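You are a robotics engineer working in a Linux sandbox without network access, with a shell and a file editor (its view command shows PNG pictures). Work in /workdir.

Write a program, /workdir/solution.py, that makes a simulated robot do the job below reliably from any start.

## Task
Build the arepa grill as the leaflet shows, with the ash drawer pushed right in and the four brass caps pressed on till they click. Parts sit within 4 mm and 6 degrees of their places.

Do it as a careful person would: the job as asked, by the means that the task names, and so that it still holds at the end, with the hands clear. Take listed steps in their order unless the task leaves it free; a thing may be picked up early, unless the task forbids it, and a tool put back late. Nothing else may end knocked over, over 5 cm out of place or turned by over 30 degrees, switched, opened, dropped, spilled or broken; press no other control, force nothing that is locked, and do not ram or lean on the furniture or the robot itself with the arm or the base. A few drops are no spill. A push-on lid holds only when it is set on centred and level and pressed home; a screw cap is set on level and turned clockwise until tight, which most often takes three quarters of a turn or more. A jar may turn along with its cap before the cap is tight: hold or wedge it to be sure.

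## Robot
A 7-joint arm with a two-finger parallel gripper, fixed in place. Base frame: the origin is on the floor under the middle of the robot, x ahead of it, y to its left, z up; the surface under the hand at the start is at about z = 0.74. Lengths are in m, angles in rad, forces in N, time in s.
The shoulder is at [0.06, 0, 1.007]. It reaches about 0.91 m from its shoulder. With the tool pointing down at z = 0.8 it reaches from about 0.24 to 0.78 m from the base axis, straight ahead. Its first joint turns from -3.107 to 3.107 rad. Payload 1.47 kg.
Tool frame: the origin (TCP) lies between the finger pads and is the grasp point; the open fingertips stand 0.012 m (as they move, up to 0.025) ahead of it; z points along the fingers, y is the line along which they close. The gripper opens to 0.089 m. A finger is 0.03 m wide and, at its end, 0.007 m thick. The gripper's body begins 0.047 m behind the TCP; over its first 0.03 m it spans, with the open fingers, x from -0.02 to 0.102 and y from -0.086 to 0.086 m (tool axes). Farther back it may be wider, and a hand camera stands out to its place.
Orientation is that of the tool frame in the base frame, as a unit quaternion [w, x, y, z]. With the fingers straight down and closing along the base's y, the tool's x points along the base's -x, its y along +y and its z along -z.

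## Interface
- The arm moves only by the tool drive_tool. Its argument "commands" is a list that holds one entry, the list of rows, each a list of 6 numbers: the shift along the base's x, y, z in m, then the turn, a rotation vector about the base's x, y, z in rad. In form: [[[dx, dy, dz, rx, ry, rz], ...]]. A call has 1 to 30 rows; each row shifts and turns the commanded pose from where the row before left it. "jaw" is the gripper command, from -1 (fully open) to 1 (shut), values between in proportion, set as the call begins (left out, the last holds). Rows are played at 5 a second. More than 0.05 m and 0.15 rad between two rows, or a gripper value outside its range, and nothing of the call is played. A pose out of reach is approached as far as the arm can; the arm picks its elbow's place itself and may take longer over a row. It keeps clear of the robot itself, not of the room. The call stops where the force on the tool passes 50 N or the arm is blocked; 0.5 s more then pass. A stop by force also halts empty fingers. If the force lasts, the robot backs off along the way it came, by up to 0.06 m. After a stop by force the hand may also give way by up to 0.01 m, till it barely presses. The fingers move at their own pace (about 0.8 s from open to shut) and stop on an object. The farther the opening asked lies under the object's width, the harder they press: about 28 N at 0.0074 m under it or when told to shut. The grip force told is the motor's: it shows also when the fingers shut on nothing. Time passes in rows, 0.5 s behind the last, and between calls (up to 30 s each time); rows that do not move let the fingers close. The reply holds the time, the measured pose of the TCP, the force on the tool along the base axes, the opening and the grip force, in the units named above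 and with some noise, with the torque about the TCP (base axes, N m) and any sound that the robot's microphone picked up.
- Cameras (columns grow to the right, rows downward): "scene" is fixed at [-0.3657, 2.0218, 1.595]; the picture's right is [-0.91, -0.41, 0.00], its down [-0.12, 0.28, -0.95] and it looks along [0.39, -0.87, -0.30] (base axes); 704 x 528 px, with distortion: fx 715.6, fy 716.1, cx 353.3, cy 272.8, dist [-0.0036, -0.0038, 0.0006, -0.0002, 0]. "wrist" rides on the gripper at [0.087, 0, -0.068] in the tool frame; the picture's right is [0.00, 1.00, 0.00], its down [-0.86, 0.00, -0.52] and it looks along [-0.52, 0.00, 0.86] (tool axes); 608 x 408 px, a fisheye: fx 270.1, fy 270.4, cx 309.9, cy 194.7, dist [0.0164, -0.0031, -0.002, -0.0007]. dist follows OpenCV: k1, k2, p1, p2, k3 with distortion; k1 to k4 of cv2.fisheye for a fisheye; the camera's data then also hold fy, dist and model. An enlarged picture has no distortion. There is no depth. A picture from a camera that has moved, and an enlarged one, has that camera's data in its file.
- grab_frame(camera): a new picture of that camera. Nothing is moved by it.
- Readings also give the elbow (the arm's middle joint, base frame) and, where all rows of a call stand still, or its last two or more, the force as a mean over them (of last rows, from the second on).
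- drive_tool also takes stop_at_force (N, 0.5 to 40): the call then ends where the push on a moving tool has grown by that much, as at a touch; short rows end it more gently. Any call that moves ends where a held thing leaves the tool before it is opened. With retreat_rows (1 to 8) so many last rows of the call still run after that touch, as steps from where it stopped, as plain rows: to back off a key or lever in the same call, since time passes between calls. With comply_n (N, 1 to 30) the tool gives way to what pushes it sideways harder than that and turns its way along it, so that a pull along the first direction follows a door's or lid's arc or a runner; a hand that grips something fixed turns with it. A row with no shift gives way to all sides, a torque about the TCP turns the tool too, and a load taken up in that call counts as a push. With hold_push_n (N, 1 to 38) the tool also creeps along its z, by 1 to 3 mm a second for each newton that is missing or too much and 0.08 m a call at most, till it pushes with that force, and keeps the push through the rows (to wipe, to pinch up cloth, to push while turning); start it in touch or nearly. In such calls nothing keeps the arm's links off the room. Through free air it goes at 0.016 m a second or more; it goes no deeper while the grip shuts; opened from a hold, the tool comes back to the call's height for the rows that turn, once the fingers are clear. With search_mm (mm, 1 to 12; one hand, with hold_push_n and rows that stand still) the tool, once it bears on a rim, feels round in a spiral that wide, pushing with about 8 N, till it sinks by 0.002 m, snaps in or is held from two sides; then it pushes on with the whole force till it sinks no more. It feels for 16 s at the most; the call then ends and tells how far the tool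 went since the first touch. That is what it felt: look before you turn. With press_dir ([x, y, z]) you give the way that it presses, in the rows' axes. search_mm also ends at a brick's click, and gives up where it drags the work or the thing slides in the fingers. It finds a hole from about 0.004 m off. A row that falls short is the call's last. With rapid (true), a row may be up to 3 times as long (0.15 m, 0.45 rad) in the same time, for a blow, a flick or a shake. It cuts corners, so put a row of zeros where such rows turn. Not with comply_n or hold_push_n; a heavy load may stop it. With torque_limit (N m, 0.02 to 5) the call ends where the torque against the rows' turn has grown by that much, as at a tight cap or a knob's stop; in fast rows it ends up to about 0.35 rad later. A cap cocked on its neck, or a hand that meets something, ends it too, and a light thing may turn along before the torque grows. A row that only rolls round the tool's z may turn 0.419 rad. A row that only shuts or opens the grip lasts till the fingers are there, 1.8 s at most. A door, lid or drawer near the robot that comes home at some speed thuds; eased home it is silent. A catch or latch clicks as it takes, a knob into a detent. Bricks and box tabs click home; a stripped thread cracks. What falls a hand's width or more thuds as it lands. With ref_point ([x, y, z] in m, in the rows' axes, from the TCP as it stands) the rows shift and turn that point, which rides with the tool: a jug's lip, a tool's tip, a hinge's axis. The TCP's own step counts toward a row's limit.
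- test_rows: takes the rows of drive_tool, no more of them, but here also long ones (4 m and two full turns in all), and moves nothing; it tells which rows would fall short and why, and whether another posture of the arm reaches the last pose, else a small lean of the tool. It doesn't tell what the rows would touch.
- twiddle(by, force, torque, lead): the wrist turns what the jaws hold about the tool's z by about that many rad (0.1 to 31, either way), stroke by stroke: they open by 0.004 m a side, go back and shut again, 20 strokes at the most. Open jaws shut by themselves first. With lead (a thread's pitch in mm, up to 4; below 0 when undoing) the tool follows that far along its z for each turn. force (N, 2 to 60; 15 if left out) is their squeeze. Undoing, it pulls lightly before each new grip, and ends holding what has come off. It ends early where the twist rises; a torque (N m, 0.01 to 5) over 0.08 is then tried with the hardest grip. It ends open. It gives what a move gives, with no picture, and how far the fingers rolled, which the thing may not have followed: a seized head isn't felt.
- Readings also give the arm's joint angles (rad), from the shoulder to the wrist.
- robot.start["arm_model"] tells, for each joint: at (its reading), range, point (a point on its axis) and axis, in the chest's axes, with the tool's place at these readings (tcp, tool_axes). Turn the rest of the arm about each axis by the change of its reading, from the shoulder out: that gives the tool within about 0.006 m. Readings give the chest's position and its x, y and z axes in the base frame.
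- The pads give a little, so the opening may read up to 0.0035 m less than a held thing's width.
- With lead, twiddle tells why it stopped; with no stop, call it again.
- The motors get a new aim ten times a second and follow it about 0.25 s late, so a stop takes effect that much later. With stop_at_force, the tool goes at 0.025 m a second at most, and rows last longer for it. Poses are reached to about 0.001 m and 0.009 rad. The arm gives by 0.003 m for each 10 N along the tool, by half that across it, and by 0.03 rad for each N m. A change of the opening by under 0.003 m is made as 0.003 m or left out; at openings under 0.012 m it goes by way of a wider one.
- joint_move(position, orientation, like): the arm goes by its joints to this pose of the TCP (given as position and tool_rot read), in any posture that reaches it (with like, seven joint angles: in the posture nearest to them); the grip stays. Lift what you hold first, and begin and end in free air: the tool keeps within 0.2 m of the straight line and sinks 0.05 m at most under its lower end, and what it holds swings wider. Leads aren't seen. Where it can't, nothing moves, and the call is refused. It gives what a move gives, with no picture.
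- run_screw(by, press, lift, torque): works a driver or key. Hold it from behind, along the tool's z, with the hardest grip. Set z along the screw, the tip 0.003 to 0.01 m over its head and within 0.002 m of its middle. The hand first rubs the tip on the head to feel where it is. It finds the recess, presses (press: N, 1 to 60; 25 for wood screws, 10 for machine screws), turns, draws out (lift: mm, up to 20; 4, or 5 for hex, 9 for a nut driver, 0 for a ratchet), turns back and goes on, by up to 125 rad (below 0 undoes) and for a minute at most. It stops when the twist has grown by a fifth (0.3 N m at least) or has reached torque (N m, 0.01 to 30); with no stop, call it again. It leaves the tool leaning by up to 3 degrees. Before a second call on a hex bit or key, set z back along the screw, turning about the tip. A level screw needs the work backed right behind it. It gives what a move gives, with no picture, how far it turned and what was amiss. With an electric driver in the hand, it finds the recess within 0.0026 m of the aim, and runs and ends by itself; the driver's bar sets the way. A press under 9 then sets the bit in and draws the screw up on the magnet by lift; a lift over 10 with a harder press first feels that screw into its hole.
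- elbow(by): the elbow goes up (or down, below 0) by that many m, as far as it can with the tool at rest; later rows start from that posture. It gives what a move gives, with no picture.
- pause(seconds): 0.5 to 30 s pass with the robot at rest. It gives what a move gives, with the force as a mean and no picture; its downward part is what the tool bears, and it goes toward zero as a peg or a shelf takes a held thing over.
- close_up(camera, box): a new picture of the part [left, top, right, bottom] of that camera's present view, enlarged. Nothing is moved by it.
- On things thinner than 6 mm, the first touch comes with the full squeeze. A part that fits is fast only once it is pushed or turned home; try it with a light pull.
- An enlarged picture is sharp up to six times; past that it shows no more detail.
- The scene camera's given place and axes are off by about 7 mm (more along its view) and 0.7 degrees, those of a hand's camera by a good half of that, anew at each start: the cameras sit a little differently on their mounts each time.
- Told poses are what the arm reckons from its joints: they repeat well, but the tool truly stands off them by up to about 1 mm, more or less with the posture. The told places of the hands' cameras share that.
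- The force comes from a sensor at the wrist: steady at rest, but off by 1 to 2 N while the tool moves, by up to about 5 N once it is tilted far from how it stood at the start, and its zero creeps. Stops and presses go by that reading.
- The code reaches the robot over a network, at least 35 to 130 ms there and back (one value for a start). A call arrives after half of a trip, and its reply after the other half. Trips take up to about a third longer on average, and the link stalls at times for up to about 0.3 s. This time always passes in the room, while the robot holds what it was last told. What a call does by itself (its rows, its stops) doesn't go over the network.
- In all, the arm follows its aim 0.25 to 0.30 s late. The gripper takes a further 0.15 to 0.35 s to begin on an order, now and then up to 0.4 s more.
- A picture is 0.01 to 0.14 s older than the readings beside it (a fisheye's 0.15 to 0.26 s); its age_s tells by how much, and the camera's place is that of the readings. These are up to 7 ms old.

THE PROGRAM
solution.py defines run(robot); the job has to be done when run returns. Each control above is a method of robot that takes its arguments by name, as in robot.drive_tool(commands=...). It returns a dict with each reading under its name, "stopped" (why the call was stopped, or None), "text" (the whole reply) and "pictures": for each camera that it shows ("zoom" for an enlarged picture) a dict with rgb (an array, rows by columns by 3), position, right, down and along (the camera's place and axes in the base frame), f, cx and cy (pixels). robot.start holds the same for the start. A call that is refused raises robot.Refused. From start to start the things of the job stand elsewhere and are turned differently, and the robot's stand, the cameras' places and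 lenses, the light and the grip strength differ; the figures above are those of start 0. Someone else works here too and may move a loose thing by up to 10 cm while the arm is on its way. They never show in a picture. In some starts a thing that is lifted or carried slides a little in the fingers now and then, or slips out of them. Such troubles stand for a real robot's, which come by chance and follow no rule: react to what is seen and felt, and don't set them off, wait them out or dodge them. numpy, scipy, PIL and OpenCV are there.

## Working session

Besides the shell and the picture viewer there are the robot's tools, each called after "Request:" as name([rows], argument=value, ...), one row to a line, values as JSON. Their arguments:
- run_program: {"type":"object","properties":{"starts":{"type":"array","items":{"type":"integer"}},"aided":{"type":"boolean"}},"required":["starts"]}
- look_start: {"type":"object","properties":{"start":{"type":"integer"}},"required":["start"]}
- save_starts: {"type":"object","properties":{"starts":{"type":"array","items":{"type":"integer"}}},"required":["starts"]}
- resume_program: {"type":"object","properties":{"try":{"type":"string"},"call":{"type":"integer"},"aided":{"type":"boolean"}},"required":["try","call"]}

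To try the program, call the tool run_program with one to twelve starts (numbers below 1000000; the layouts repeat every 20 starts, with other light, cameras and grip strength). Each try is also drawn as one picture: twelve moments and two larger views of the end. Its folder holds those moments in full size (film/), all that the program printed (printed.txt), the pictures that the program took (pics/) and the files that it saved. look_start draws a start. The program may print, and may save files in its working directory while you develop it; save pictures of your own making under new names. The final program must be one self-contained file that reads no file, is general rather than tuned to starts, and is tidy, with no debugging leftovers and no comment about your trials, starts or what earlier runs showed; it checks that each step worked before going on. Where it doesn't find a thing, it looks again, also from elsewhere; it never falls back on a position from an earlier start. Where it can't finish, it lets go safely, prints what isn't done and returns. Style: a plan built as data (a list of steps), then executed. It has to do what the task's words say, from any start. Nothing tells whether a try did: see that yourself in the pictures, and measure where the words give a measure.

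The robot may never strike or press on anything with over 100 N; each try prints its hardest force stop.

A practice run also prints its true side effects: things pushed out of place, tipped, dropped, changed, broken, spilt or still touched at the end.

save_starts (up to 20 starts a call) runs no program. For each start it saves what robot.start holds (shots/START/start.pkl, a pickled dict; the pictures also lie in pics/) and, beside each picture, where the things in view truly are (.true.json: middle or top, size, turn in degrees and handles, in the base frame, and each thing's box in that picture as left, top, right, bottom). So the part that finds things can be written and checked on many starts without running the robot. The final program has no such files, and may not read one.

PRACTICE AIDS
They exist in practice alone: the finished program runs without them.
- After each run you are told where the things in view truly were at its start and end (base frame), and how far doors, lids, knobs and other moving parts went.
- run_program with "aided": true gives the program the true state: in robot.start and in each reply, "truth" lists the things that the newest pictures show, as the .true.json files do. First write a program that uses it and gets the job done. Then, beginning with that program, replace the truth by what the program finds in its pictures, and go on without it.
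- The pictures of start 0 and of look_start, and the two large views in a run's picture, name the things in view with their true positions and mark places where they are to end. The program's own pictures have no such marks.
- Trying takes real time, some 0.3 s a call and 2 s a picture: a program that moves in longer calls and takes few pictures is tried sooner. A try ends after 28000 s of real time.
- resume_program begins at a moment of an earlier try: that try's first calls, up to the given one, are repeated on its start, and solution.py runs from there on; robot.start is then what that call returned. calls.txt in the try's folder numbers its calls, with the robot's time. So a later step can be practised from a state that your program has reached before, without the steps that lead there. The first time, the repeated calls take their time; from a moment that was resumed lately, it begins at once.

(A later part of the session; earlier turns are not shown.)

```bash
cd /workdir; cat dev/spy.py dev/tools.py dev/resume.py dev/s.py dev/v.py dev/ed.py dev/t4.py
```

```text
# ---- development only: logging
import pickle as _pk, time as _time
_T0=_time.time()
_S={'n':0,'robot':None,'fits':[],'calls':0,'clock':0,'truth':None}
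def _f(a,k=1000,d=1): return '['+' '.join(f'{x*k:.{d}f}' for x in a)+']'
_read0=Arm.read
def _read(self,reply):
    _read0(self,reply); _S['clock']=reply.get('clock',0)
    extra={k:v for k,v in reply.items() if 'sound' in k or 'heard' in k}
    if reply.get('stopped') or extra or 'out of reach' in reply['text']:
        print(f"    c{_S['calls']} t{_S['clock']:.0f} at {_f(reply['position'])} F{_f(self.force,1)} w{self.opening*1000:.1f} {'touch' if 'as much as was asked' in (reply.get('stopped') or '') else reply.get('stopped')} {extra or ''}",'OUT OF REACH' if 'out of reach' in reply['text'] else '')
    new={k for k in set(reply)-_S.setdefault('keys',set(reply)) if not k.startswith(('stopped in','mean','joints all'))}
    if new: print('    new keys',{k:reply[k] for k in new if k!='pictures'}); _S['keys']|=new
Arm.read=_read
class _Robot:
    def __init__(s,r): s._r=r; s.start=r.start; s.Refused=r.Refused
    def __getattr__(s,n):
        f=getattr(s._r,n)
        def g(**k):
            _S['calls']+=1; r=f(**k)
            if 'truth' in r: _S['truth']=r['truth']
            for w in ('click','thud','crack','heard','sound'):
                if w in r['text'].lower(): print(f"    c{_S['calls']} SOUND",[l for l in r['text'].splitlines() if w in l.lower()]); break
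            open('texts.txt','a').write(f"--{_S['calls']} {n} { {a:b for a,b in k.items() if a!='commands'} }\n{r['text']}\n")
            return r
        return g
_sight0=Builder.sight
def _sight(self,thing,view,spread,pivot=None,**k):
    before=thing.pose; rs=[]
    global fit
    f0=fit
    def f1(*a,**kk):
        r=f0(*a,**kk); rs.append(r); return r
    fit=f1
    try: ok=_sight0(self,thing,view,spread,pivot,**k)
    finally: fit=f0
    r=min(rs,key=lambda r:np.abs(r.pose-thing.pose).sum()) if ok else max(rs,key=lambda r:r.support)
    P=np.eye(4) if pivot is None else pivot
    d=step_between(np.eye(4),inv(before@P)@r.pose@P); _S['n']+=1
    tr=''
    if _S['truth']:
        c=apply(r.pose,thing.shape.middle); key={'side panel':'notched','end panel':'ledged'}.get(thing.name,thing.name)
        ts=[t for t in _S['truth'] if key in t['name']]
        if ts:
            t=min(ts,key=lambda t:np.linalg.norm(c-t['centre'])); tr=f" vs truth {_f(c-t['centre'])} yaw {wrap(yaw_of(r.pose)/DEG-t['yaw'],90):.1f} tilt {t['tilt']}"
            if thing is self.held: tr+=f" slid {_f(self.arm.pose[:3,:3].T@(t['centre']-apply(self.arm.pose@inv(self.held_by.pose),thing.shape.middle)))}"
    print(f"  s{_S['n']} c{_S['calls']} {thing.name}{' (held)' if thing is self.held else ''} sup {'>'.join('%.2f'%x.support for x in rs)}/{r.samples}{'' if ok else ' UNSEEN'} d{_f(d[:3])}{_f(d[3:],1/DEG)}{tr}")
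    _pk.dump(dict(name=thing.name,rgb=cv2.imencode('.jpg',view.rgb,[1,97])[1],focal=view.focal,centre=view.centre,fisheye=view.fisheye,pose=view.pose,told=view.told,tool=self.arm.pose,opening=self.arm.opening,
        before=before,after=r.pose,spread=spread,pivot=pivot,group=[(t.name,inv(thing.pose)@t.pose) for t in self.scene.group(thing)],
        others=[(t.name,t.pose) for t in self.scene.things if t not in self.scene.group(thing)]),open(f"s{_S['n']:03d}.pkl",'wb'))
    return ok
Builder.sight=_sight
def _wrap(cls,name,show):
    f=getattr(cls,name)
    def g(self,*a,**k):
        show(self,*a); return f(self,*a,**k)
    setattr(cls,name,g)
_wrap(Builder,'take',lambda s,p,g:print(f"  take {p.name} {_f(p.pose[:3,3])} cost {g.cost:.1f} lean {tilt_of(g.pose@turn(x=np.pi))/DEG:.0f} strain {apart(g.pose,g.strain)[1]/DEG:.0f} stretch {stretch(p.pose@g.strain):.3f} roll {wrist_roll(p.pose@g.strain)/DEG:.0f}"))
_wrap(Builder,'drag',lambda s,k,r:print(f"  drag {k} {len(r)} from {_f(r[0][:2,3])} {yaw_of(r[0])/DEG:.0f} to {_f(r[-1][:2,3])} {yaw_of(r[-1])/DEG:.0f}"))
_wrap(Builder,'let_go',lambda s,*a:print(f"  let go at {_f((inv(s.base.pose)@s.held.pose)[:3,3])} F{_f(s.arm.force,1)} w{s.arm.opening*1000:.1f}"))
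_push0=Builder.push
def _push(self,*a):
    r=_push0(self,*a); print(f"  push short {r*1000:.1f}"); return r
Builder.push=_push
_wrap(Builder,'place_base',lambda s:print(f"  height {s.scene.height:.4f} mount {_f(s.arm.mount_error[:3,3])}"))
def _dump(b,**more):
    T=b.scene.things
    _pk.dump(dict(height=b.scene.height,err=b.arm.mount_error,things=[(t.name,t.pose,None if t.carrier is None else 'arm' if t.carrier is b.arm else T.index(t.carrier)) for t in T],
        fitted=[T.index(t) for t in b.fitted],step=_S['step'],edge=b.scene.to_edge.astype(np.float16),clutter=b.scene.to_clutter.astype(np.float16),
        held=b.held and (T.index(b.held),tuple(b.held_by),b.taken_from,b.seat),**more),open(f"state_{_S['calls']:04d}.pkl",'wb'))
def _keep(b,v):
    return dict(rgb=cv2.imencode('.jpg',v.rgb,[1,97])[1],focal=v.focal,centre=v.centre,fisheye=v.fisheye,pose=v.pose,told=v.told,tool=b.arm.pose,opening=b.arm.opening,truth=_S['truth'])
def _fallen(b):
    _dump(b); part=b.held; P=part.pose; call=_S['calls']; print(f"  DROPPED {part.name} c{call} from {_f(P[:3,3])}")
    part.hand_over(None); b.held=None; vs=[]; b.arm.robot.grab_frame(camera='scene')
    for yaw,lean in ((0,None),(70,0),(-70,0)):
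        t=b.vantage(part,.26) if lean is None else pulled_in(hand(apply(flat(*P[:2,3],b.scene.height,bearing(P)+yaw*DEG),[-.02,0,.28]),bearing(P)+yaw*DEG))
        b.travel(t,FULL_OPENING); vs.append(_keep(b,b.arm.look())); vs.append(_keep(b,b.arm.look_at(box(120,120,0)*MM+[*P[:2,3],b.scene.height])))
    for y in np.linspace(.44,-.44,5):
        b.travel(hand((.52,y,b.scene.height+.37),0,CAMERA_SLANT),FULL_OPENING); vs.append(_keep(b,b.arm.look()))
    _pk.dump(dict(views=vs,call=call,name=part.name,pose=P),open('drop.pkl','wb'))
if not hasattr(Builder,'find_fallen'): Builder.find_fallen=_fallen
def _titled(step):
    def g(b,*a):
        print(f"== {step.title} c{_S['calls']} t{_S['clock']:.0f} cpu{_time.process_time():.0f} real{_time.time()-_T0:.0f} rss{__import__('resource').getrusage(0).ru_maxrss>>10}")
        _S['step']=_TITLES.index(step.title); _dump(b)
        return getattr(b,step.action.__name__)(*a)
    return step._replace(action=g)
_TITLES=[s.title for s in PLAN]
_wrap(Builder,'unfold',lambda s:print(f"  unfold c{_S['calls']}"))
PLAN=[_titled(s) for s in PLAN]
_run0=run
def run(robot):
    _run0(_Robot(robot)); print(" "*2600+f"END c{_S['calls']} t{_S['clock']:.0f} cpu{_time.process_time():.0f} real{_time.time()-_T0:.0f} rss{__import__('resource').getrusage(0).ru_maxrss>>10}")
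import glob,json,pickle,sys
from PIL import Image
for _f in sorted(glob.glob('/workdir/src/*.py')): exec(open(_f).read())
np.set_printoptions(precision=4,suppress=True,linewidth=160)
NOM=shift(0.0868,0,-0.0671); NOM[:3,:3]=np.array([[0,1,0],[-.8561,0,-.5169],[-.5169,0,.8561]]).T
def load(png,opening=0.0888,err=np.eye(4)):
    p=json.load(open(png[:-4]+'.json')); p['rgb']=np.array(Image.open(png).convert('RGB'))
    v=View(p,[],err); v.tool=v.told@inv(NOM); v.hand=[(finger_shape(round(opening,3)),v.tool)]; return v
def V(p,T,o,err=np.eye(4)):
    v=View(p,[(finger_shape(round(o,3)),T)],err); v.tool=T; return v
def draw(view,things,others=(),k=1.5,crop=None):
    im=(255*(view.rgb/255.)**0.7).astype(np.uint8); im=cv2.resize(im,None,fx=k,fy=k,interpolation=cv2.INTER_CUBIC)
    for i,(s,p) in enumerate(things):
        t=Trace(view,s,p,list(others)+[x for j,x in enumerate(things) if j!=i])
        if not len(t.local): continue
        sure,place=t.scan(5); b=(sure*(np.abs(place)<1.5)).max(axis=1)
        for u,bb,tg in zip(t.pixels,b,t.tangent):
            a=((u+.5)*k-.5)
            cv2.line(im,tuple(np.rint((a-tg*1.5)*16).astype(int)),tuple(np.rint((a+tg*1.5)*16).astype(int)),(0,255,0) if bb>.25 else (255,0,0),1,cv2.LINE_AA,4)
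    return im
def sheet(ims,cols,out='pics/m.png'):
    h=max(i.shape[0] for i in ims);w=max(i.shape[1] for i in ims)
    o=np.zeros((h*((len(ims)+cols-1)//cols),w*cols,3),np.uint8)
    for n,i in enumerate(ims): o[n//cols*h:n//cols*h+i.shape[0],n%cols*w:n%cols*w+i.shape[1]]=i
    Image.fromarray(o).save(out)
def pfit(build,dims,free,poses,views,pspread,err=np.eye(4),espread=np.zeros(6),perview=np.zeros(6),blurs=(4,4,3,3,2,2,1.5,1,1,.8),others=(),which=None):
    """parametric fit. poses: list of object poses; which: list of (view idx,pose idx)"""
    dims=dict(dims); poses=[p.copy() for p in poses]; pv=np.zeros((len(views),6))
    which=which or [(i,j) for i in range(len(views)) for j in range(len(poses))]
    for blur in blurs:
        sh=Shape(build(**dims))
        for v,d in zip(views,pv): v.pose=v.told@err@twist(d)
        tr=[(i,j,Trace(views[i],sh,poses[j],list(others)+[(sh,p) for jj,p in enumerate(poses) if jj!=j and (i,jj) in which])) for i,j in which]
        tr=[x for x in tr if len(x[2].local)]
        sp=np.r_[np.ones(len(free))*2,np.tile(pspread,len(poses)),espread,np.tile(perview,len(views))]
        a=len(free);b=a+6*len(poses)
        def off(x):
            d=dict(dims)
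            for n,v in zip(free,x): d[n]+=v
            C=np.vstack(build(**d))*MM; o=[]
            for i,j,t in tr:
                e=C[sh.edges[t.edge]]; t.local=e[:,0]+(e[:,1]-e[:,0])*t.fraction[:,None]
                o.append(t.offsets(inv(views[i].told@err@twist(x[b:b+6])@twist(pv[i]+x[b+6+6*i:b+12+6*i]))@poses[j]@twist(x[a+6*j:a+6*j+6])))
            return np.concatenate(o)
        fr=np.flatnonzero(sp); J=np.column_stack([off(np.eye(len(sp))[i]*sp[i]*.01)/.01 for i in fr])
        sure,place=(np.vstack(p) for p in zip(*(t.scan(int(3*blur)+2) for _,_,t in tr)))
        pull=sure*np.exp(-place**2/2/blur**2); n=pull.argmax(1); r=np.arange(len(n)); w=pull[r,n]; m=place[r,n]
        cur=np.r_[np.zeros(b+6),pv.ravel()][fr]/sp[fr]
        H=(J.T*w)@J+np.eye(len(fr)); x=np.zeros(len(sp)); x[fr]=np.linalg.solve(H,J.T@(w*m)-cur)*sp[fr]
        for nn,v in zip(free,x): dims[nn]+=v
        poses=[p@twist(x[a+6*j:a+6*j+6]) for j,p in enumerate(poses)]; err=err@twist(x[b:b+6]); pv+=x[b+6:].reshape(-1,6)
    for v,d in zip(views,pv): v.pose=v.told@err@twist(d)
    sd=np.sqrt(np.diag(np.linalg.inv(H)))[:a]*2*.5
    print(' '.join(f'{k}={dims[k]:.2f}({s:.2f})' for k,s in zip(free,sd)),'| rms %.2f w %.2f n %d'%(np.sqrt((w*m*m).sum()/w.sum()),w.mean(),len(w)))
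    for p in poses: print('  pose',p[:3,3],Rotation.from_matrix(p[:3,:3]).as_euler('xyz',degrees=True).round(2))
    return dims,poses,err
def m6(n,err=None):
    global _m6
    if '_m6' not in globals(): _m6=pickle.load(open('/workdir/data/m6.pkl','rb'))
    p,s=_m6[n]; q=s['tool_rot']; T=shift(*s['position']); T[:3,:3]=Rotation.from_quat(q[1:]+q[:1]).as_matrix()
    return V(p,T,s['grip_width'],np.load('/workdir/dev/err6.npy') if err is None else err)
import inspect
dd=lambda f:{k:float(v.default) for k,v in inspect.signature(f).parameters.items()}
def bp(v,u,P,axis,val):
    C=inv(P)@v.pose; r=C[:3,:3]@np.r_[(np.array(u)-v.centre)/v.focal,1]; e=C[:3,3]; return ((e+r*(val*MM-e[axis])/r[axis])/MM).round(1).tolist()
def state(run,call=None):
    fs=sorted(glob.glob(f'/workdir/runs/{run}/state_*.pkl')); f=fs[-1] if call is None else f'/workdir/runs/{run}/state_{call:04d}.pkl'
    d=pickle.load(open(f,'rb')); sc=Scene(d['height']); sc.to_edge=d['edge'].astype(float); sc.to_clutter=d['clutter'].astype(float)
    sc.things=[Thing(n,P) for n,P,c in d['things']]
    for t,(n,P,c) in zip(sc.things,d['things']):
        if isinstance(c,int): t.hand_over(sc.things[c])
    return sc
def plot(sc,masks=()):
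    im=np.zeros(sc.to_edge.shape+(3,),np.uint8); im[sc.to_edge>0]=60; im[sc.to_clutter<0]=(200,200,0)
    for m,c in masks: im[m]=c
    im[sc.cover(sc.things)]+=np.array((90,50,0),np.uint8); return np.ascontiguousarray(im[0:340,30:650][::-1,::-1])
# python dev/resume.py RUN CALL -> solution.py that carries on from that state
import sys,base64,zlib,os,pickle
raw=open(f'/workdir/runs/{sys.argv[1]}/state_{int(sys.argv[2]):04d}.pkl','rb').read()
open('/tmp/res.py','w').write(f'''
import base64 as _b64,zlib as _zl
_D=_pk.loads(_zl.decompress(_b64.b64decode({base64.b64encode(zlib.compress(raw))!r})))
_init0=Builder.__init__
def _init(self,robot):
    if 'wrist' not in robot.start.get('pictures',{{}}): robot.start=dict(robot.start,pictures=robot.grab_frame(camera='wrist')['pictures'])
    _init0(self,robot); sc=self.scene; sc.height=_D['height']; self.arm.mount_error=_D['err']
    sc.to_edge=_D['edge'].astype(float); sc.to_clutter=_D['clutter'].astype(float)
    sc.things=[Thing(n,P) for n,P,c in _D['things']]
    for t,(n,P,c) in zip(sc.things,_D['things']):
        if isinstance(c,int): t.hand_over(sc.things[c])
    self.base=sc.named('base')[0]; self.fitted=[sc.things[i] for i in _D['fitted']]; _S['calls']+={int(sys.argv[2])}
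    self.arm.look()
Builder.__init__=_init
PLAN=PLAN[_D['step']:{sys.argv[3] if len(sys.argv)>3 else ''}]
''')
os.system('/workdir/mk.sh /tmp/res.py')
import sys,glob,re
for f in sorted(glob.glob(f'/workdir/runs/{sys.argv[1]}*/printed.txt')):
    L=open(f).read().splitlines(); print('###',f.split('/')[-2],L[-1].strip()[:60]); step=''
    for l in L[:-1]:
        if l.startswith('=='): step=l[3:].split(' t')[0]; continue
        m=re.search(r'slid \[(.*)\]',l); slid=m and max(abs(float(x)) for x in m.group(1).split())>3.5
        if l.strip() and (not l.startswith(' ') and 'base c' not in l or 'UNSEEN' in l and '/0 ' not in l or 'thud' in l and 'SOUND' not in l or 'stopped' in l or 'OUT OF' in l or 'DROPPED' in l or slid):
            print('  ',(step+':' if l.startswith(' ') else ''),l.strip()[:int(sys.argv[2]) if len(sys.argv)>2 else 150])
# python dev/v.py RUNDIR n n n -> overlays of recorded fits
exec(open('/workdir/dev/tools.py').read())
def rec(run,n):
    d=pickle.load(open(f'/workdir/runs/{run}/s{int(n):03d}.pkl','rb'))
    if d['rgb'].ndim<3: d['rgb']=cv2.imdecode(d['rgb'],1)
    v=View(dict(rgb=d['rgb'],f=d['focal'][0],fy=d['focal'][1],cx=d['centre'][0],cy=d['centre'][1],position=d['told'][:3,3],right=d['told'][:3,0],down=d['told'][:3,1],along=d['told'][:3,2]),[(finger_shape(round(d['opening'],3)),d['tool'])],np.eye(4))
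    v.fisheye=d['fisheye']; v.pose=d['pose']; d['view']=v
    d['shape']=loaded_shape(d['name'],[(n,p) for n,p in d['group'] if n!=d['name']]); d['solids']=[(SHAPES[n],p) for n,p in d['others']]
    return d
if __name__=='__main__':
    ims=[]; run=None
    for a in sys.argv[1:]:
        if '_' in a: run=a; continue
        d=rec(run,a); im=draw(d['view'],[(d['shape'],d['after'])],d['solids'],k=1.0 if len(sys.argv)>5 else 1.3)
        cv2.putText(im,f"{run} {a} {d['name']}",(5,15),0,.5,(255,255,0),1); ims.append(im)
    sheet(ims,min(3,len(ims)))
def sub(f,a,b,n=1):
    f={'G':'src/10_geom.py','M':'src/20_models.py','V':'src/30_vision.py','B':'src/35_bench.py','A':'src/40_arm.py','S':'src/45_scene.py','J':'src/50_job.py','spy':'dev/spy.py'}.get(f,f)
    s=open('/workdir/'+f).read(); assert s.count(a)>=1,(f,a); assert n==0 or s.count(a)==1,('ambiguous',f,a)
    open('/workdir/'+f,'w').write(s.replace(a,b))
# grips for all layouts from truth
exec(open('dev/tools.py').read())
import time
for s in range(20):
    seen={}
    for c in ('scene','wrist'):
        for t in json.load(open(f'shots/{s}/pics/000_{c}.true.json'))['things']: seen[(t['name'],tuple(t['centre']))]=t
    by={}
    for t in seen.values(): by.setdefault(t['name'].split()[-1],[]).append(t)
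    sc=Scene(.74); p=max(by['post'],key=lambda t:t['centre'][1])['centre']
    rack=Thing('rack',flat(p[0]+.124,p[1]-.081,.74,0)); sc.things=[rack]+[Thing(m,rack.pose@L,rack) for m,L in PACKED['rack'] if m!='post']
    B=Thing('base',flat(.6,p[1]-.36,.74,-80*DEG)); sc.things+=[B]+[Thing('post',B.pose@part_pose(x,y,14),B) for x,y in CORNERS]
    d=by['drawer'][0]; D=Thing('drawer',flat(*d['centre'][:2],.74,d['yaw']*DEG)); sc.things.append(D)
    line=f'{s} '; t0=time.time()
    for st in PLAN[7:11]:
        n,seat,_=st.arguments; part=min([x for x in sc.named(n) if x.carrier is rack],key=lambda x:x.pose[0,3])
        ch=choose_grip(sc,part,KINDS[n].grips,[B.pose@seat@turn(z=a*DEG) for a in HALVES])
        if not ch: line+=' NONE'; continue
        g=ch[0]; line+=f" | lean {tilt_of(g.pose@turn(x=np.pi))/DEG:.0f} x{g.pose[0,3]*1e3:.0f} z{g.pose[2,3]*1e3:.0f} st {apart(g.pose,g.strain)[1]/DEG:.0f}"
        part.hand_over(B); part.pose=ch[1]
    goal=[B.pose@DRAWER_SEAT]
    ch=choose_grip(sc,D,KINDS['drawer'].grips,goal); line+=f' || direct {bool(ch)} workable {workable(B.pose)}'
    ch=choose_grip(sc,D,CARRYING_GRIPS['drawer'],[flat(.45,-.3,.74,a*DEG) for a in TWELFTHS])
    if ch: g=ch[0]; line+=f" lean {tilt_of(g.pose@turn(x=np.pi))/DEG:.0f} cost {g.cost:.1f} {(g.pose[:3,3]*1e3).round()}"
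    print(line,'%.1f'%(time.time()-t0))
```

```bash
cd /workdir; ls runs | tail -30; python dev/s.py 014 170 | head -120
```

```text
009_start0
009_start13
009_start15
009_start18
009_start2
009_start5
009_start7
009_start8
010_start4
011_start13
011_start2
011_start4
012_start13
012_start2
012_start4
012_start8
013_start24
013_start28
014_start20
014_start21
014_start23
014_start25
014_start26
014_start27
014_start29
014_start30
014_start31
014_start33
014_start35
014_start38
### 014_start20 END c84 t163 cpu14 real312 rss222
    finding the parts: the base is not where it was
    finding the parts: the base is not where it was
    finding the parts: the base is not where it was
    finding the parts: the base is not where it was
    Not done: finding the parts, base, post 1 of 4, post 2 of 4, post 3 of 4, post 4 of 4, side panel 1 of 2, side panel 2 of 2, end panel 1 of 2, end panel 2 of 2, clearing 
### 014_start21 END c185 t352 cpu35 real763 rss274
    side panel 2 of 2: the side panel did not come free
   side panel 2 of 2 c162: c163 t320 at [734.7 209.9 859.5] F[4.2 3.9 1.0] w2.9 stopped in row 4: the force on the tool passed its limit at 57 N (the readings are from after the stop); the commande
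    side panel 2 of 2: the arm was stopped on its way
   side panel 2 of 2 c163: c164 t322 at [714.3 200.8 985.3] F[-0.4 0.0 -0.5] w0.0 stopped in row 4: the held thing left the tool; the commanded pose is now the measured one
    side panel 2 of 2: the arm was stopped on its way
   side panel 2 of 2 c163: DROPPED side panel c164 from [719.3 200.4 898.8]
    Not done: side panel 2 of 2, end panel 1 of 2, end panel 2 of 2, clearing the drawer's lane, drawer 1 of 1, grate 1 of 1, bar 1 of 6, bar 2 of 6, bar 3 of 6, bar 4 of 6, 
### 014_start23 END c459 t917 cpu74 real2048 rss455
   drawer 1 of 1 c220: c238 t481 at [635.6 -427.1 940.2] F[0.2 -0.2 0.1] w50.0 None  OUT OF REACH
    drawer 1 of 1: a pose is out of reach
   drawer 1 of 1 c238: c239 t482 at [623.8 -426.0 938.5] F[0.3 -0.5 0.0] w50.0 None  OUT OF REACH
    drawer 1 of 1: a pose is out of reach
   drawer 1 of 1 c239: c240 t485 at [614.4 -427.0 936.9] F[0.2 -0.2 -0.2] w50.0 None  OUT OF REACH
    drawer 1 of 1: a pose is out of reach
   bar 6 of 6 c359: s91 c369 bar (held) sup 0.75>0.77>0.79/110 d[1.2 -0.2 -0.1][0.1 0.1 -0.1] vs truth [15.0 -26.5 30.3] yaw 0.3 tilt 11 slid [-0.8 -30.4 30.3]
### 014_start25 END c462 t888 cpu67 real1877 rss350
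   finding: s4 c35 holder sup 0.37>0.27/370 UNSEEN d[3.6 -8.3 0.0][0.0 0.0 -0.0]
   base c38: c86 t175 at [526.2 -149.1 774.2] F[-0.1 -0.3 0.1] w70.5 stopped in row 5: the force on the tool passed its limit at 50 N (the readings are from after the stop); the comma
   post 2 of 4 c131: s36 c141 post (held) sup 0.68>0.89>0.89/208 d[0.9 0.0 3.3][-0.1 -0.1 0.2] vs truth [-0.0 -0.7 0.6] yaw -0.4 tilt 0 slid [1.0 -0.6 3.9]
   drawer 1 of 1 c247: c273 t527 at [638.2 -409.5 914.6] F[0.2 0.2 -0.3] w0.0 stopped in row 4: the held thing left the tool; the commanded pose is now the measured one
    drawer 1 of 1: the arm was stopped on its way
   drawer 1 of 1 c247: DROPPED drawer c273 from [649.5 -489.5 883.4]
   drawer 1 of 1 c247: c276 t532 at [625.7 -415.9 949.2] F[0.3 0.4 -0.3] w88.8 None  OUT OF REACH
    drawer 1 of 1: a pose is out of reach
   drawer 1 of 1 c276: s72 c279 drawer sup 0.25>0.25/536 UNSEEN d[0.4 -3.2 -1.3][-0.0 -0.0 -6.8] vs truth [-1.4 2.6 142.6] yaw -7.8 tilt 0
    drawer 1 of 1: the drawer was not where it had been
   bar 6 of 6 c396: s103 c404 bar (held) sup 0.74>0.75>0.74/103 d[-0.4 0.2 -0.1][-0.1 0.2 0.2] vs truth [5.2 -28.6 30.9] yaw -0.1 tilt 11 slid [1.0 -28.7 30.9]
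   cap 2 of 4 c432: c441 t857 at [328.4 -306.4 921.7] F[-0.2 0.1 0.0] w0.0 stopped in row 5: the held thing left the tool; the commanded pose is now the measured one
    cap 2 of 4: the arm was stopped on its way
   cap 2 of 4 c432: DROPPED cap c441 from [328.5 -306.5 893.7]
   cap 2 of 4 c432: c443 t859 at [328.7 -306.5 929.9] F[-0.2 0.2 -0.3] w0.0 None {'heard': 'thud, thud'}
    Not done: cap 2 of 4, cap 3 of 4, cap 4 of 4, withdrawing
### 014_start26 END c450 t900 cpu77 real1995 rss489
   finding: s4 c33 holder sup 0.40>0.40/368 UNSEEN d[-0.7 -4.5 0.0][0.0 0.0 0.0]
   bar 6 of 6 c359: s95 c367 bar (held) sup 0.78>0.78>0.78/68 d[0.5 0.3 -0.4][-0.1 0.1 -0.0] vs truth [26.7 -12.9 30.2] yaw 0.3 tilt 11 slid [1.1 -29.3 29.8]
### 014_start27 END c300 t557 cpu44 real1165 rss274
   finding: c25 t51 at [613.1 -112.9 776.5] F[-0.1 0.1 0.4] w0.0 stopped in row 18: the force on the tool passed its limit at 50 N (the readings are from after the stop); the command
   base c35: s16 c91 base sup 0.17>0.18/722 UNSEEN d[-29.8 6.6 0.0][0.0 0.0 -10.5] vs truth [-30.7 50.2 4.0] yaw -44.9 tilt 0
   drawer 1 of 1 c253: c279 t526 at [391.3 407.1 935.6] F[-0.2 -1.0 -0.3] w0.0 stopped in row 6: the held thing left the tool; the commanded pose is now the measured one {'heard': 'thud'}
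   drawer 1 of 1 c253: new keys {'heard': 'thud'}
    drawer 1 of 1: the arm was stopped on its way
   drawer 1 of 1 c253: DROPPED drawer c279 from [472.0 405.5 904.4]
    Not done: drawer 1 of 1, grate 1 of 1, bar 1 of 6, bar 2 of 6, bar 3 of 6, bar 4 of 6, bar 5 of 6, bar 6 of 6, cap 1 of 4, cap 2 of 4, cap 3 of 4, cap 4 of 4, withdrawing
### 014_start29 END c279 t544 cpu61 real1137 rss271
   base c35: s11 c59 base sup 0.19>0.19/748 UNSEEN d[11.9 -4.2 0.0][0.0 0.0 -3.5] vs truth [-47.6 2.1 3.9] yaw -23.3 tilt 0
   base c35: s19 c83 base sup 0.22>0.26/747 UNSEEN d[17.7 -9.3 0.0][0.0 0.0 5.4] vs truth [-37.8 -0.7 3.9] yaw 0.4 tilt 0
   base c35: s26 c107 base sup 0.22>0.23/698 UNSEEN d[20.5 34.1 0.0][0.0 0.0 -4.3] vs truth [7.6 -15.1 3.9] yaw -0.7 tilt 0
   base c35: s33 c131 base sup 0.24>0.27/709 UNSEEN d[24.2 19.4 0.0][0.0 0.0 -10.8] vs truth [4.1 -15.6 3.9] yaw -0.0 tilt 0
   base c35: c147 t306 at [575.8 -61.4 775.2] F[0.6 0.0 0.5] w70.7 stopped in row 3: the held thing left the tool; the commanded pose is now the measured one
   side panel 2 of 2 c252: s72 c262 side panel (held) sup 0.70>0.69>0.68/97 d[0.1 -0.6 -1.7][-0.5 0.1 0.4] vs truth [-3.6 -6.1 9.8] yaw -0.1 tilt 11 slid [2.3 0.8 10.2]
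    side panel 2 of 2: the side panel did not go down
   side panel 2 of 2 c267: s74 c269 side panel (held) sup 0.48>0.52>0.48/94 d[0.7 -0.2 -0.2][-0.8 0.1 0.2] vs truth [-5.0 -15.1 9.0] yaw -1.1 tilt 29 slid [11.7 -0.5 13.1]
    side panel 2 of 2: the side panel did not go down
   side panel 2 of 2 c272: s76 c274 side panel (held) sup 0.44>0.53>0.54/79 d[-1.9 -2.0 5.4][0.1 -1.6 0.2] vs truth [-9.8 -20.1 1.2] yaw -0.6 tilt 39 slid [17.7 0.3 13.5]
    side panel 2 of 2: the side panel did not go down
   side panel 2 of 2 c277: s78 c279 side panel (held) sup 0.44>0.49>0.47/73 UNSEEN d[-5.0 0.1 -1.7][0.1 -2.3 0.1] vs truth [-13.1 -30.1 -1.4] yaw -0.9 tilt 47 slid [21.4 -0.0 13.3]
    side panel 2 of 2: the side panel is not seen in the fingers
    Not done: side panel 2 of 2, end panel 1 of 2, end panel 2 of 2, clearing the drawer's lane, drawer 1 of 1, grate 1 of 1, bar 1 of 6, bar 2 of 6, bar 3 of 6, bar 4 of 6, 
### 014_start30 END c499 t973 cpu71 real2144 rss437
    bar 2 of 6: the fingers met something
    bar 2 of 6: the fingers met something
   bar 6 of 6 c400: s103 c410 bar (held) sup 0.73>0.71>0.71/99 d[2.2 0.3 -0.6][-0.1 0.2 -0.1] vs truth [-8.6 -29.1 30.2] yaw 0.2 tilt 11 slid [-0.0 -29.8 29.7]
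### 014_start31 END c474 t929 cpu75 real1999 rss462
    base: the fingers did not close on the part
   base c66: s16 c74 cap sup 0.22>0.27/81 UNSEEN d[-5.4 -2.0 0.0][0.0 0.0 1.2]
   drawer 1 of 1 c240: c256 t503 at [663.8 -378.9 939.0] F[0.3 -0.1 0.2] w49.9 None  OUT OF REACH
    drawer 1 of 1: a pose is out of reach
   drawer 1 of 1 c256: c257 t505 at [659.5 -368.2 937.2] F[0.1 -0.4 0.0] w49.9 None  OUT OF REACH
    drawer 1 of 1: a pose is out of reach
   drawer 1 of 1 c257: c258 t506 at [664.4 -356.2 934.3] F[0.2 -0.1 0.0] w49.9 None  OUT OF REACH
    drawer 1 of 1: a pose is out of reach
    bar 2 of 6: the fingers met something
   bar 6 of 6 c374: s97 c382 bar (held) sup 0.73>0.70>0.70/109 d[-0.6 0.7 -0.5][-0.2 0.2 -0.4] vs truth [15.0 -28.7 31.3] yaw 0.3 tilt 11 slid [-1.0 -31.7 30.8]
### 014_start33 END c237 t477 cpu39 real981 rss254
   side panel 2 of 2 c209: c216 t446 at [770.8 259.7 979.6] F[-0.1 -0.2 -0.4] w0.0 stopped in row 4: the held thing left the tool; the commanded pose is now the measured one
    side panel 2 of 2: the arm was stopped on its way
   side panel 2 of 2 c209: DROPPED side panel c216 from [777.2 259.7 883.4]
    Not done: side panel 2 of 2, end panel 1 of 2, end panel 2 of 2, clearing the drawer's lane, drawer 1 of 1, grate 1 of 1, bar 1 of 6, bar 2 of 6, bar 3 of 6, bar 4 of 6, 
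### 014_start35 END c279 t531 cpu54 real1058 rss269
    finding the parts: the holder was not found
   base c60: c109 t232 at [624.5 0.2 774.4] F[-0.7 -1.1 0.0] w62.4 stopped in row 3: the held thing left the tool; the commanded pose is now the measured one
   base c60: c131 t271 at [665.2 157.4 773.2] F[-0.3 -0.7 -0.4] w70.3 stopped in row 3: the held thing left the tool; the commanded pose is now the measured one
    side panel 2 of 2: the fingers did not close on the part
   side panel 2 of 2 c243: c249 t488 at [783.7 364.2 847.1] F[1.2 -0.2 -0.3] w26.0 None  OUT OF REACH
    side panel 2 of 2: a pose is out of reach
   side panel 2 of 2 c249: c258 t502 at [781.8 352.7 893.2] F[-1.1 0.9 5.5] w0.0 stopped in row 4: the force on the tool passed its limit at 50 N (the readings are from after the stop); the command
    side panel 2 of 2: the arm was stopped on its way
   side panel 2 of 2 c249: DROPPED side panel c258 from [790.0 351.4 797.1]
    Not done: side panel 2 of 2, end panel 1 of 2, end panel 2 of 2, clearing the drawer's lane, drawer 1 of 1, grate 1 of 1, bar 1 of 6, bar 2 of 6, bar 3 of 6, bar 4 of 6, 
### 014_start38 END c275 t521 cpu54 real1137 rss263
   finding: s4 c33 holder sup 0.24>0.36/350 UNSEEN d[19.4 17.3 0.0][0.0 0.0 0.3]
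   base c38: s17 c88 base sup 0.19>0.18/747 UNSEEN d[8.2 5.5 0.0][0.0 0.0 6.3] vs truth [-61.6 -30.6 5.4] yaw -12.9 tilt 0
   side panel 2 of 2 c247: s69 c256 side panel (held) sup 0.75>0.70>0.73/90 d[0.9 0.3 0.4][0.4 0.3 -0.5] vs truth [-2.1 7.0 13.7] yaw 0.3 tilt 10 slid [-3.4 0.7 15.5]
    side panel 2 of 2: the side panel did not go down
   side panel 2 of 2 c259: s71 c261 side panel (held) sup 0.60>0.61>0.70/91 d[-3.8 0.1 -6.9][0.1 12.9 -0.1] vs truth [-5.3 16.7 16.7] yaw 0.6 tilt 29 slid [6.7 0.9 24.6]
    side panel 2 of 2: the side panel did not go down
   side panel 2 of 2 c264: s73 c266 side panel (held) sup 0.58>0.66>0.69/92 d[-1.0 0.4 -3.1][0.3 4.0 -0.1] vs truth [-7.9 22.3 20.4] yaw 0.9 tilt 29 slid [17.2 0.6 29.0]
    side panel 2 of 2: the side panel did not go down
   side panel 2 of 2 c269: s75 c271 side panel (held) sup 0.53>0.63>0.62/91 d[-2.5 0.1 -4.1][0.0 5.5 -0.1] vs truth [-8.9 25.8 22.5] yaw 1.0 tilt 33 slid [21.9 0.7 30.3]
    side panel 2 of 2: the side panel did not go down
    Not done: side panel 2 of 2, end panel 1 of 2, end panel 2 of 2, clearing the drawer's lane, drawer 1 of 1, grate 1 of 1, bar 1 of 6, bar 2 of 6, bar 3 of 6, bar 4 of 6, 
```

```bash
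cd /workdir; ls runs/014_start21 | grep -v '^s[0-9]' | head -40; ls runs/014_start21/film; python dev/t4.py
```

```text
calls.txt
drop.pkl
film
film.png
pics
printed.txt
solution.py
state_0000.pkl
state_0002.pkl
state_0035.pkl
state_0079.pkl
state_0095.pkl
state_0108.pkl
state_0125.pkl
state_0138.pkl
state_0154.pkl
state_0162.pkl
state_0163.pkl
state_0164.pkl
texts.txt
00_0s.png
01_19s.png
02_39s.png
03_75s.png
04_95s.png
05_120s.png
06_148s.png
07_177s.png
08_209s.png
09_262s.png
10_308s.png
11_352s.png
0  | lean 0 x0 z87 st 0 | lean 0 x0 z87 st 2 | lean 0 x0 z87 st 0 | lean 0 x0 z87 st 0 || direct False workable False lean 35 cost 1.7 [-74.  16.  33.] 0.2
1  | lean 0 x0 z87 st 0 | lean 0 x0 z87 st 2 | lean 0 x0 z87 st 0 | lean 0 x0 z87 st 0 || direct False workable True lean 48 cost 2.1 [74. 20. 32.] 0.1
2  | lean 0 x0 z87 st 0 | lean 0 x0 z87 st 0 | lean 0 x0 z87 st 0 | lean 0 x0 z87 st 0 || direct True workable True lean 18 cost 0.6 [  0. -81.  31.] 0.3
3  | lean 0 x0 z87 st 0 | lean 0 x0 z87 st 0 | lean 0 x0 z87 st 0 | lean 0 x0 z87 st 0 || direct False workable False lean 48 cost 2.1 [-74.   8.  32.] 0.1
4  | lean 0 x0 z87 st 0 | lean 0 x0 z87 st 0 | lean 0 x0 z87 st 0 | lean 0 x0 z87 st 0 || direct False workable False lean 20 cost 1.2 [-74.  18.  33.] 0.1
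5  | lean 0 x0 z87 st 0 | lean 0 x0 z87 st 0 | lean 0 x0 z87 st 0 | lean 0 x0 z87 st 0 || direct False workable True lean 35 cost 1.7 [ 2. 78. 33.] 0.1
6  | lean 0 x0 z87 st 0 | lean 0 x0 z87 st 0 | lean 0 x0 z87 st 0 | lean 0 x0 z87 st 0 || direct False workable False lean 0 cost 0.5 [12. 78. 29.] 0.1
7  | lean 0 x0 z87 st 0 | lean 0 x0 z87 st 0 | lean 0 x0 z87 st 0 | lean 0 x0 z87 st 0 || direct False workable False lean 35 cost 1.7 [-74.  12.  33.] 0.1
8  | lean 0 x0 z87 st 0 | lean 0 x0 z87 st 0 | lean 0 x0 z87 st 0 | lean 0 x0 z87 st 0 || direct False workable False lean 48 cost 2.1 [-6. 78. 32.] 0.1
9  | lean 0 x0 z87 st 2 | lean 25 x0 z92 st 3 | lean 0 x0 z87 st 0 | lean 0 x0 z87 st 0 || direct False workable False lean 35 cost 1.7 [ 2. 78. 33.] 0.1
10  | lean 0 x0 z87 st 0 | lean 25 x0 z92 st 0 | lean 0 x0 z87 st 0 | lean 0 x0 z87 st 0 || direct False workable False lean 0 cost 0.5 [74.  2. 29.] 0.1
11  | lean 0 x0 z87 st 0 | lean 0 x0 z87 st 2 | lean 0 x0 z87 st 0 | lean 0 x0 z87 st 0 || direct False workable False lean 35 cost 1.7 [74. 16. 33.] 0.1
12  | lean 0 x0 z87 st 0 | lean 0 x0 z87 st 0 | lean 0 x0 z87 st 0 | lean 0 x0 z87 st 0 || direct False workable True lean 35 cost 1.7 [74. 16. 33.] 0.1
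13  | lean 25 x0 z92 st 0 | lean 45 x0 z96 st 5 | lean 0 x0 z87 st 0 | lean 0 x0 z87 st 0 || direct False workable False lean 48 cost 2.1 [ 6. 78. 32.] 0.1
14  | lean 0 x0 z87 st 0 | lean 0 x0 z87 st 0 | lean 0 x0 z87 st 0 | lean 0 x0 z87 st 0 || direct False workable True lean 35 cost 1.7 [-2. 78. 33.] 0.1
15  | lean 45 x0 z96 st 0 | lean 45 x-25 z96 st 11 | lean 0 x0 z87 st 0 | lean 25 x0 z92 st 0 || direct False workable False lean 35 cost 3.3 [ 44. -44.  33.] 0.1
16  | lean 0 x0 z87 st 0 | lean 0 x0 z87 st 0 | lean 0 x0 z87 st 0 | lean 0 x0 z87 st 0 || direct False workable False lean 20 cost 1.2 [74. 10. 33.] 0.1
17  | lean 0 x0 z87 st 0 | lean 0 x0 z87 st 0 | lean 0 x0 z87 st 0 | lean 0 x0 z87 st 0 || direct True workable False lean 18 cost 0.6 [  0. -81.  31.] 0.1
18  | lean 25 x0 z92 st 0 | lean 45 x0 z96 st 5 | lean 0 x0 z87 st 0 | lean 0 x0 z87 st 0 || direct False workable False lean 48 cost 2.1 [-74.   8.  32.] 0.1
19  | lean 0 x0 z87 st 0 | lean 0 x0 z87 st 2 | lean 0 x0 z87 st 0 | lean 0 x0 z87 st 0 || direct False workable False lean 20 cost 1.2 [74. 10. 33.] 0.1
```

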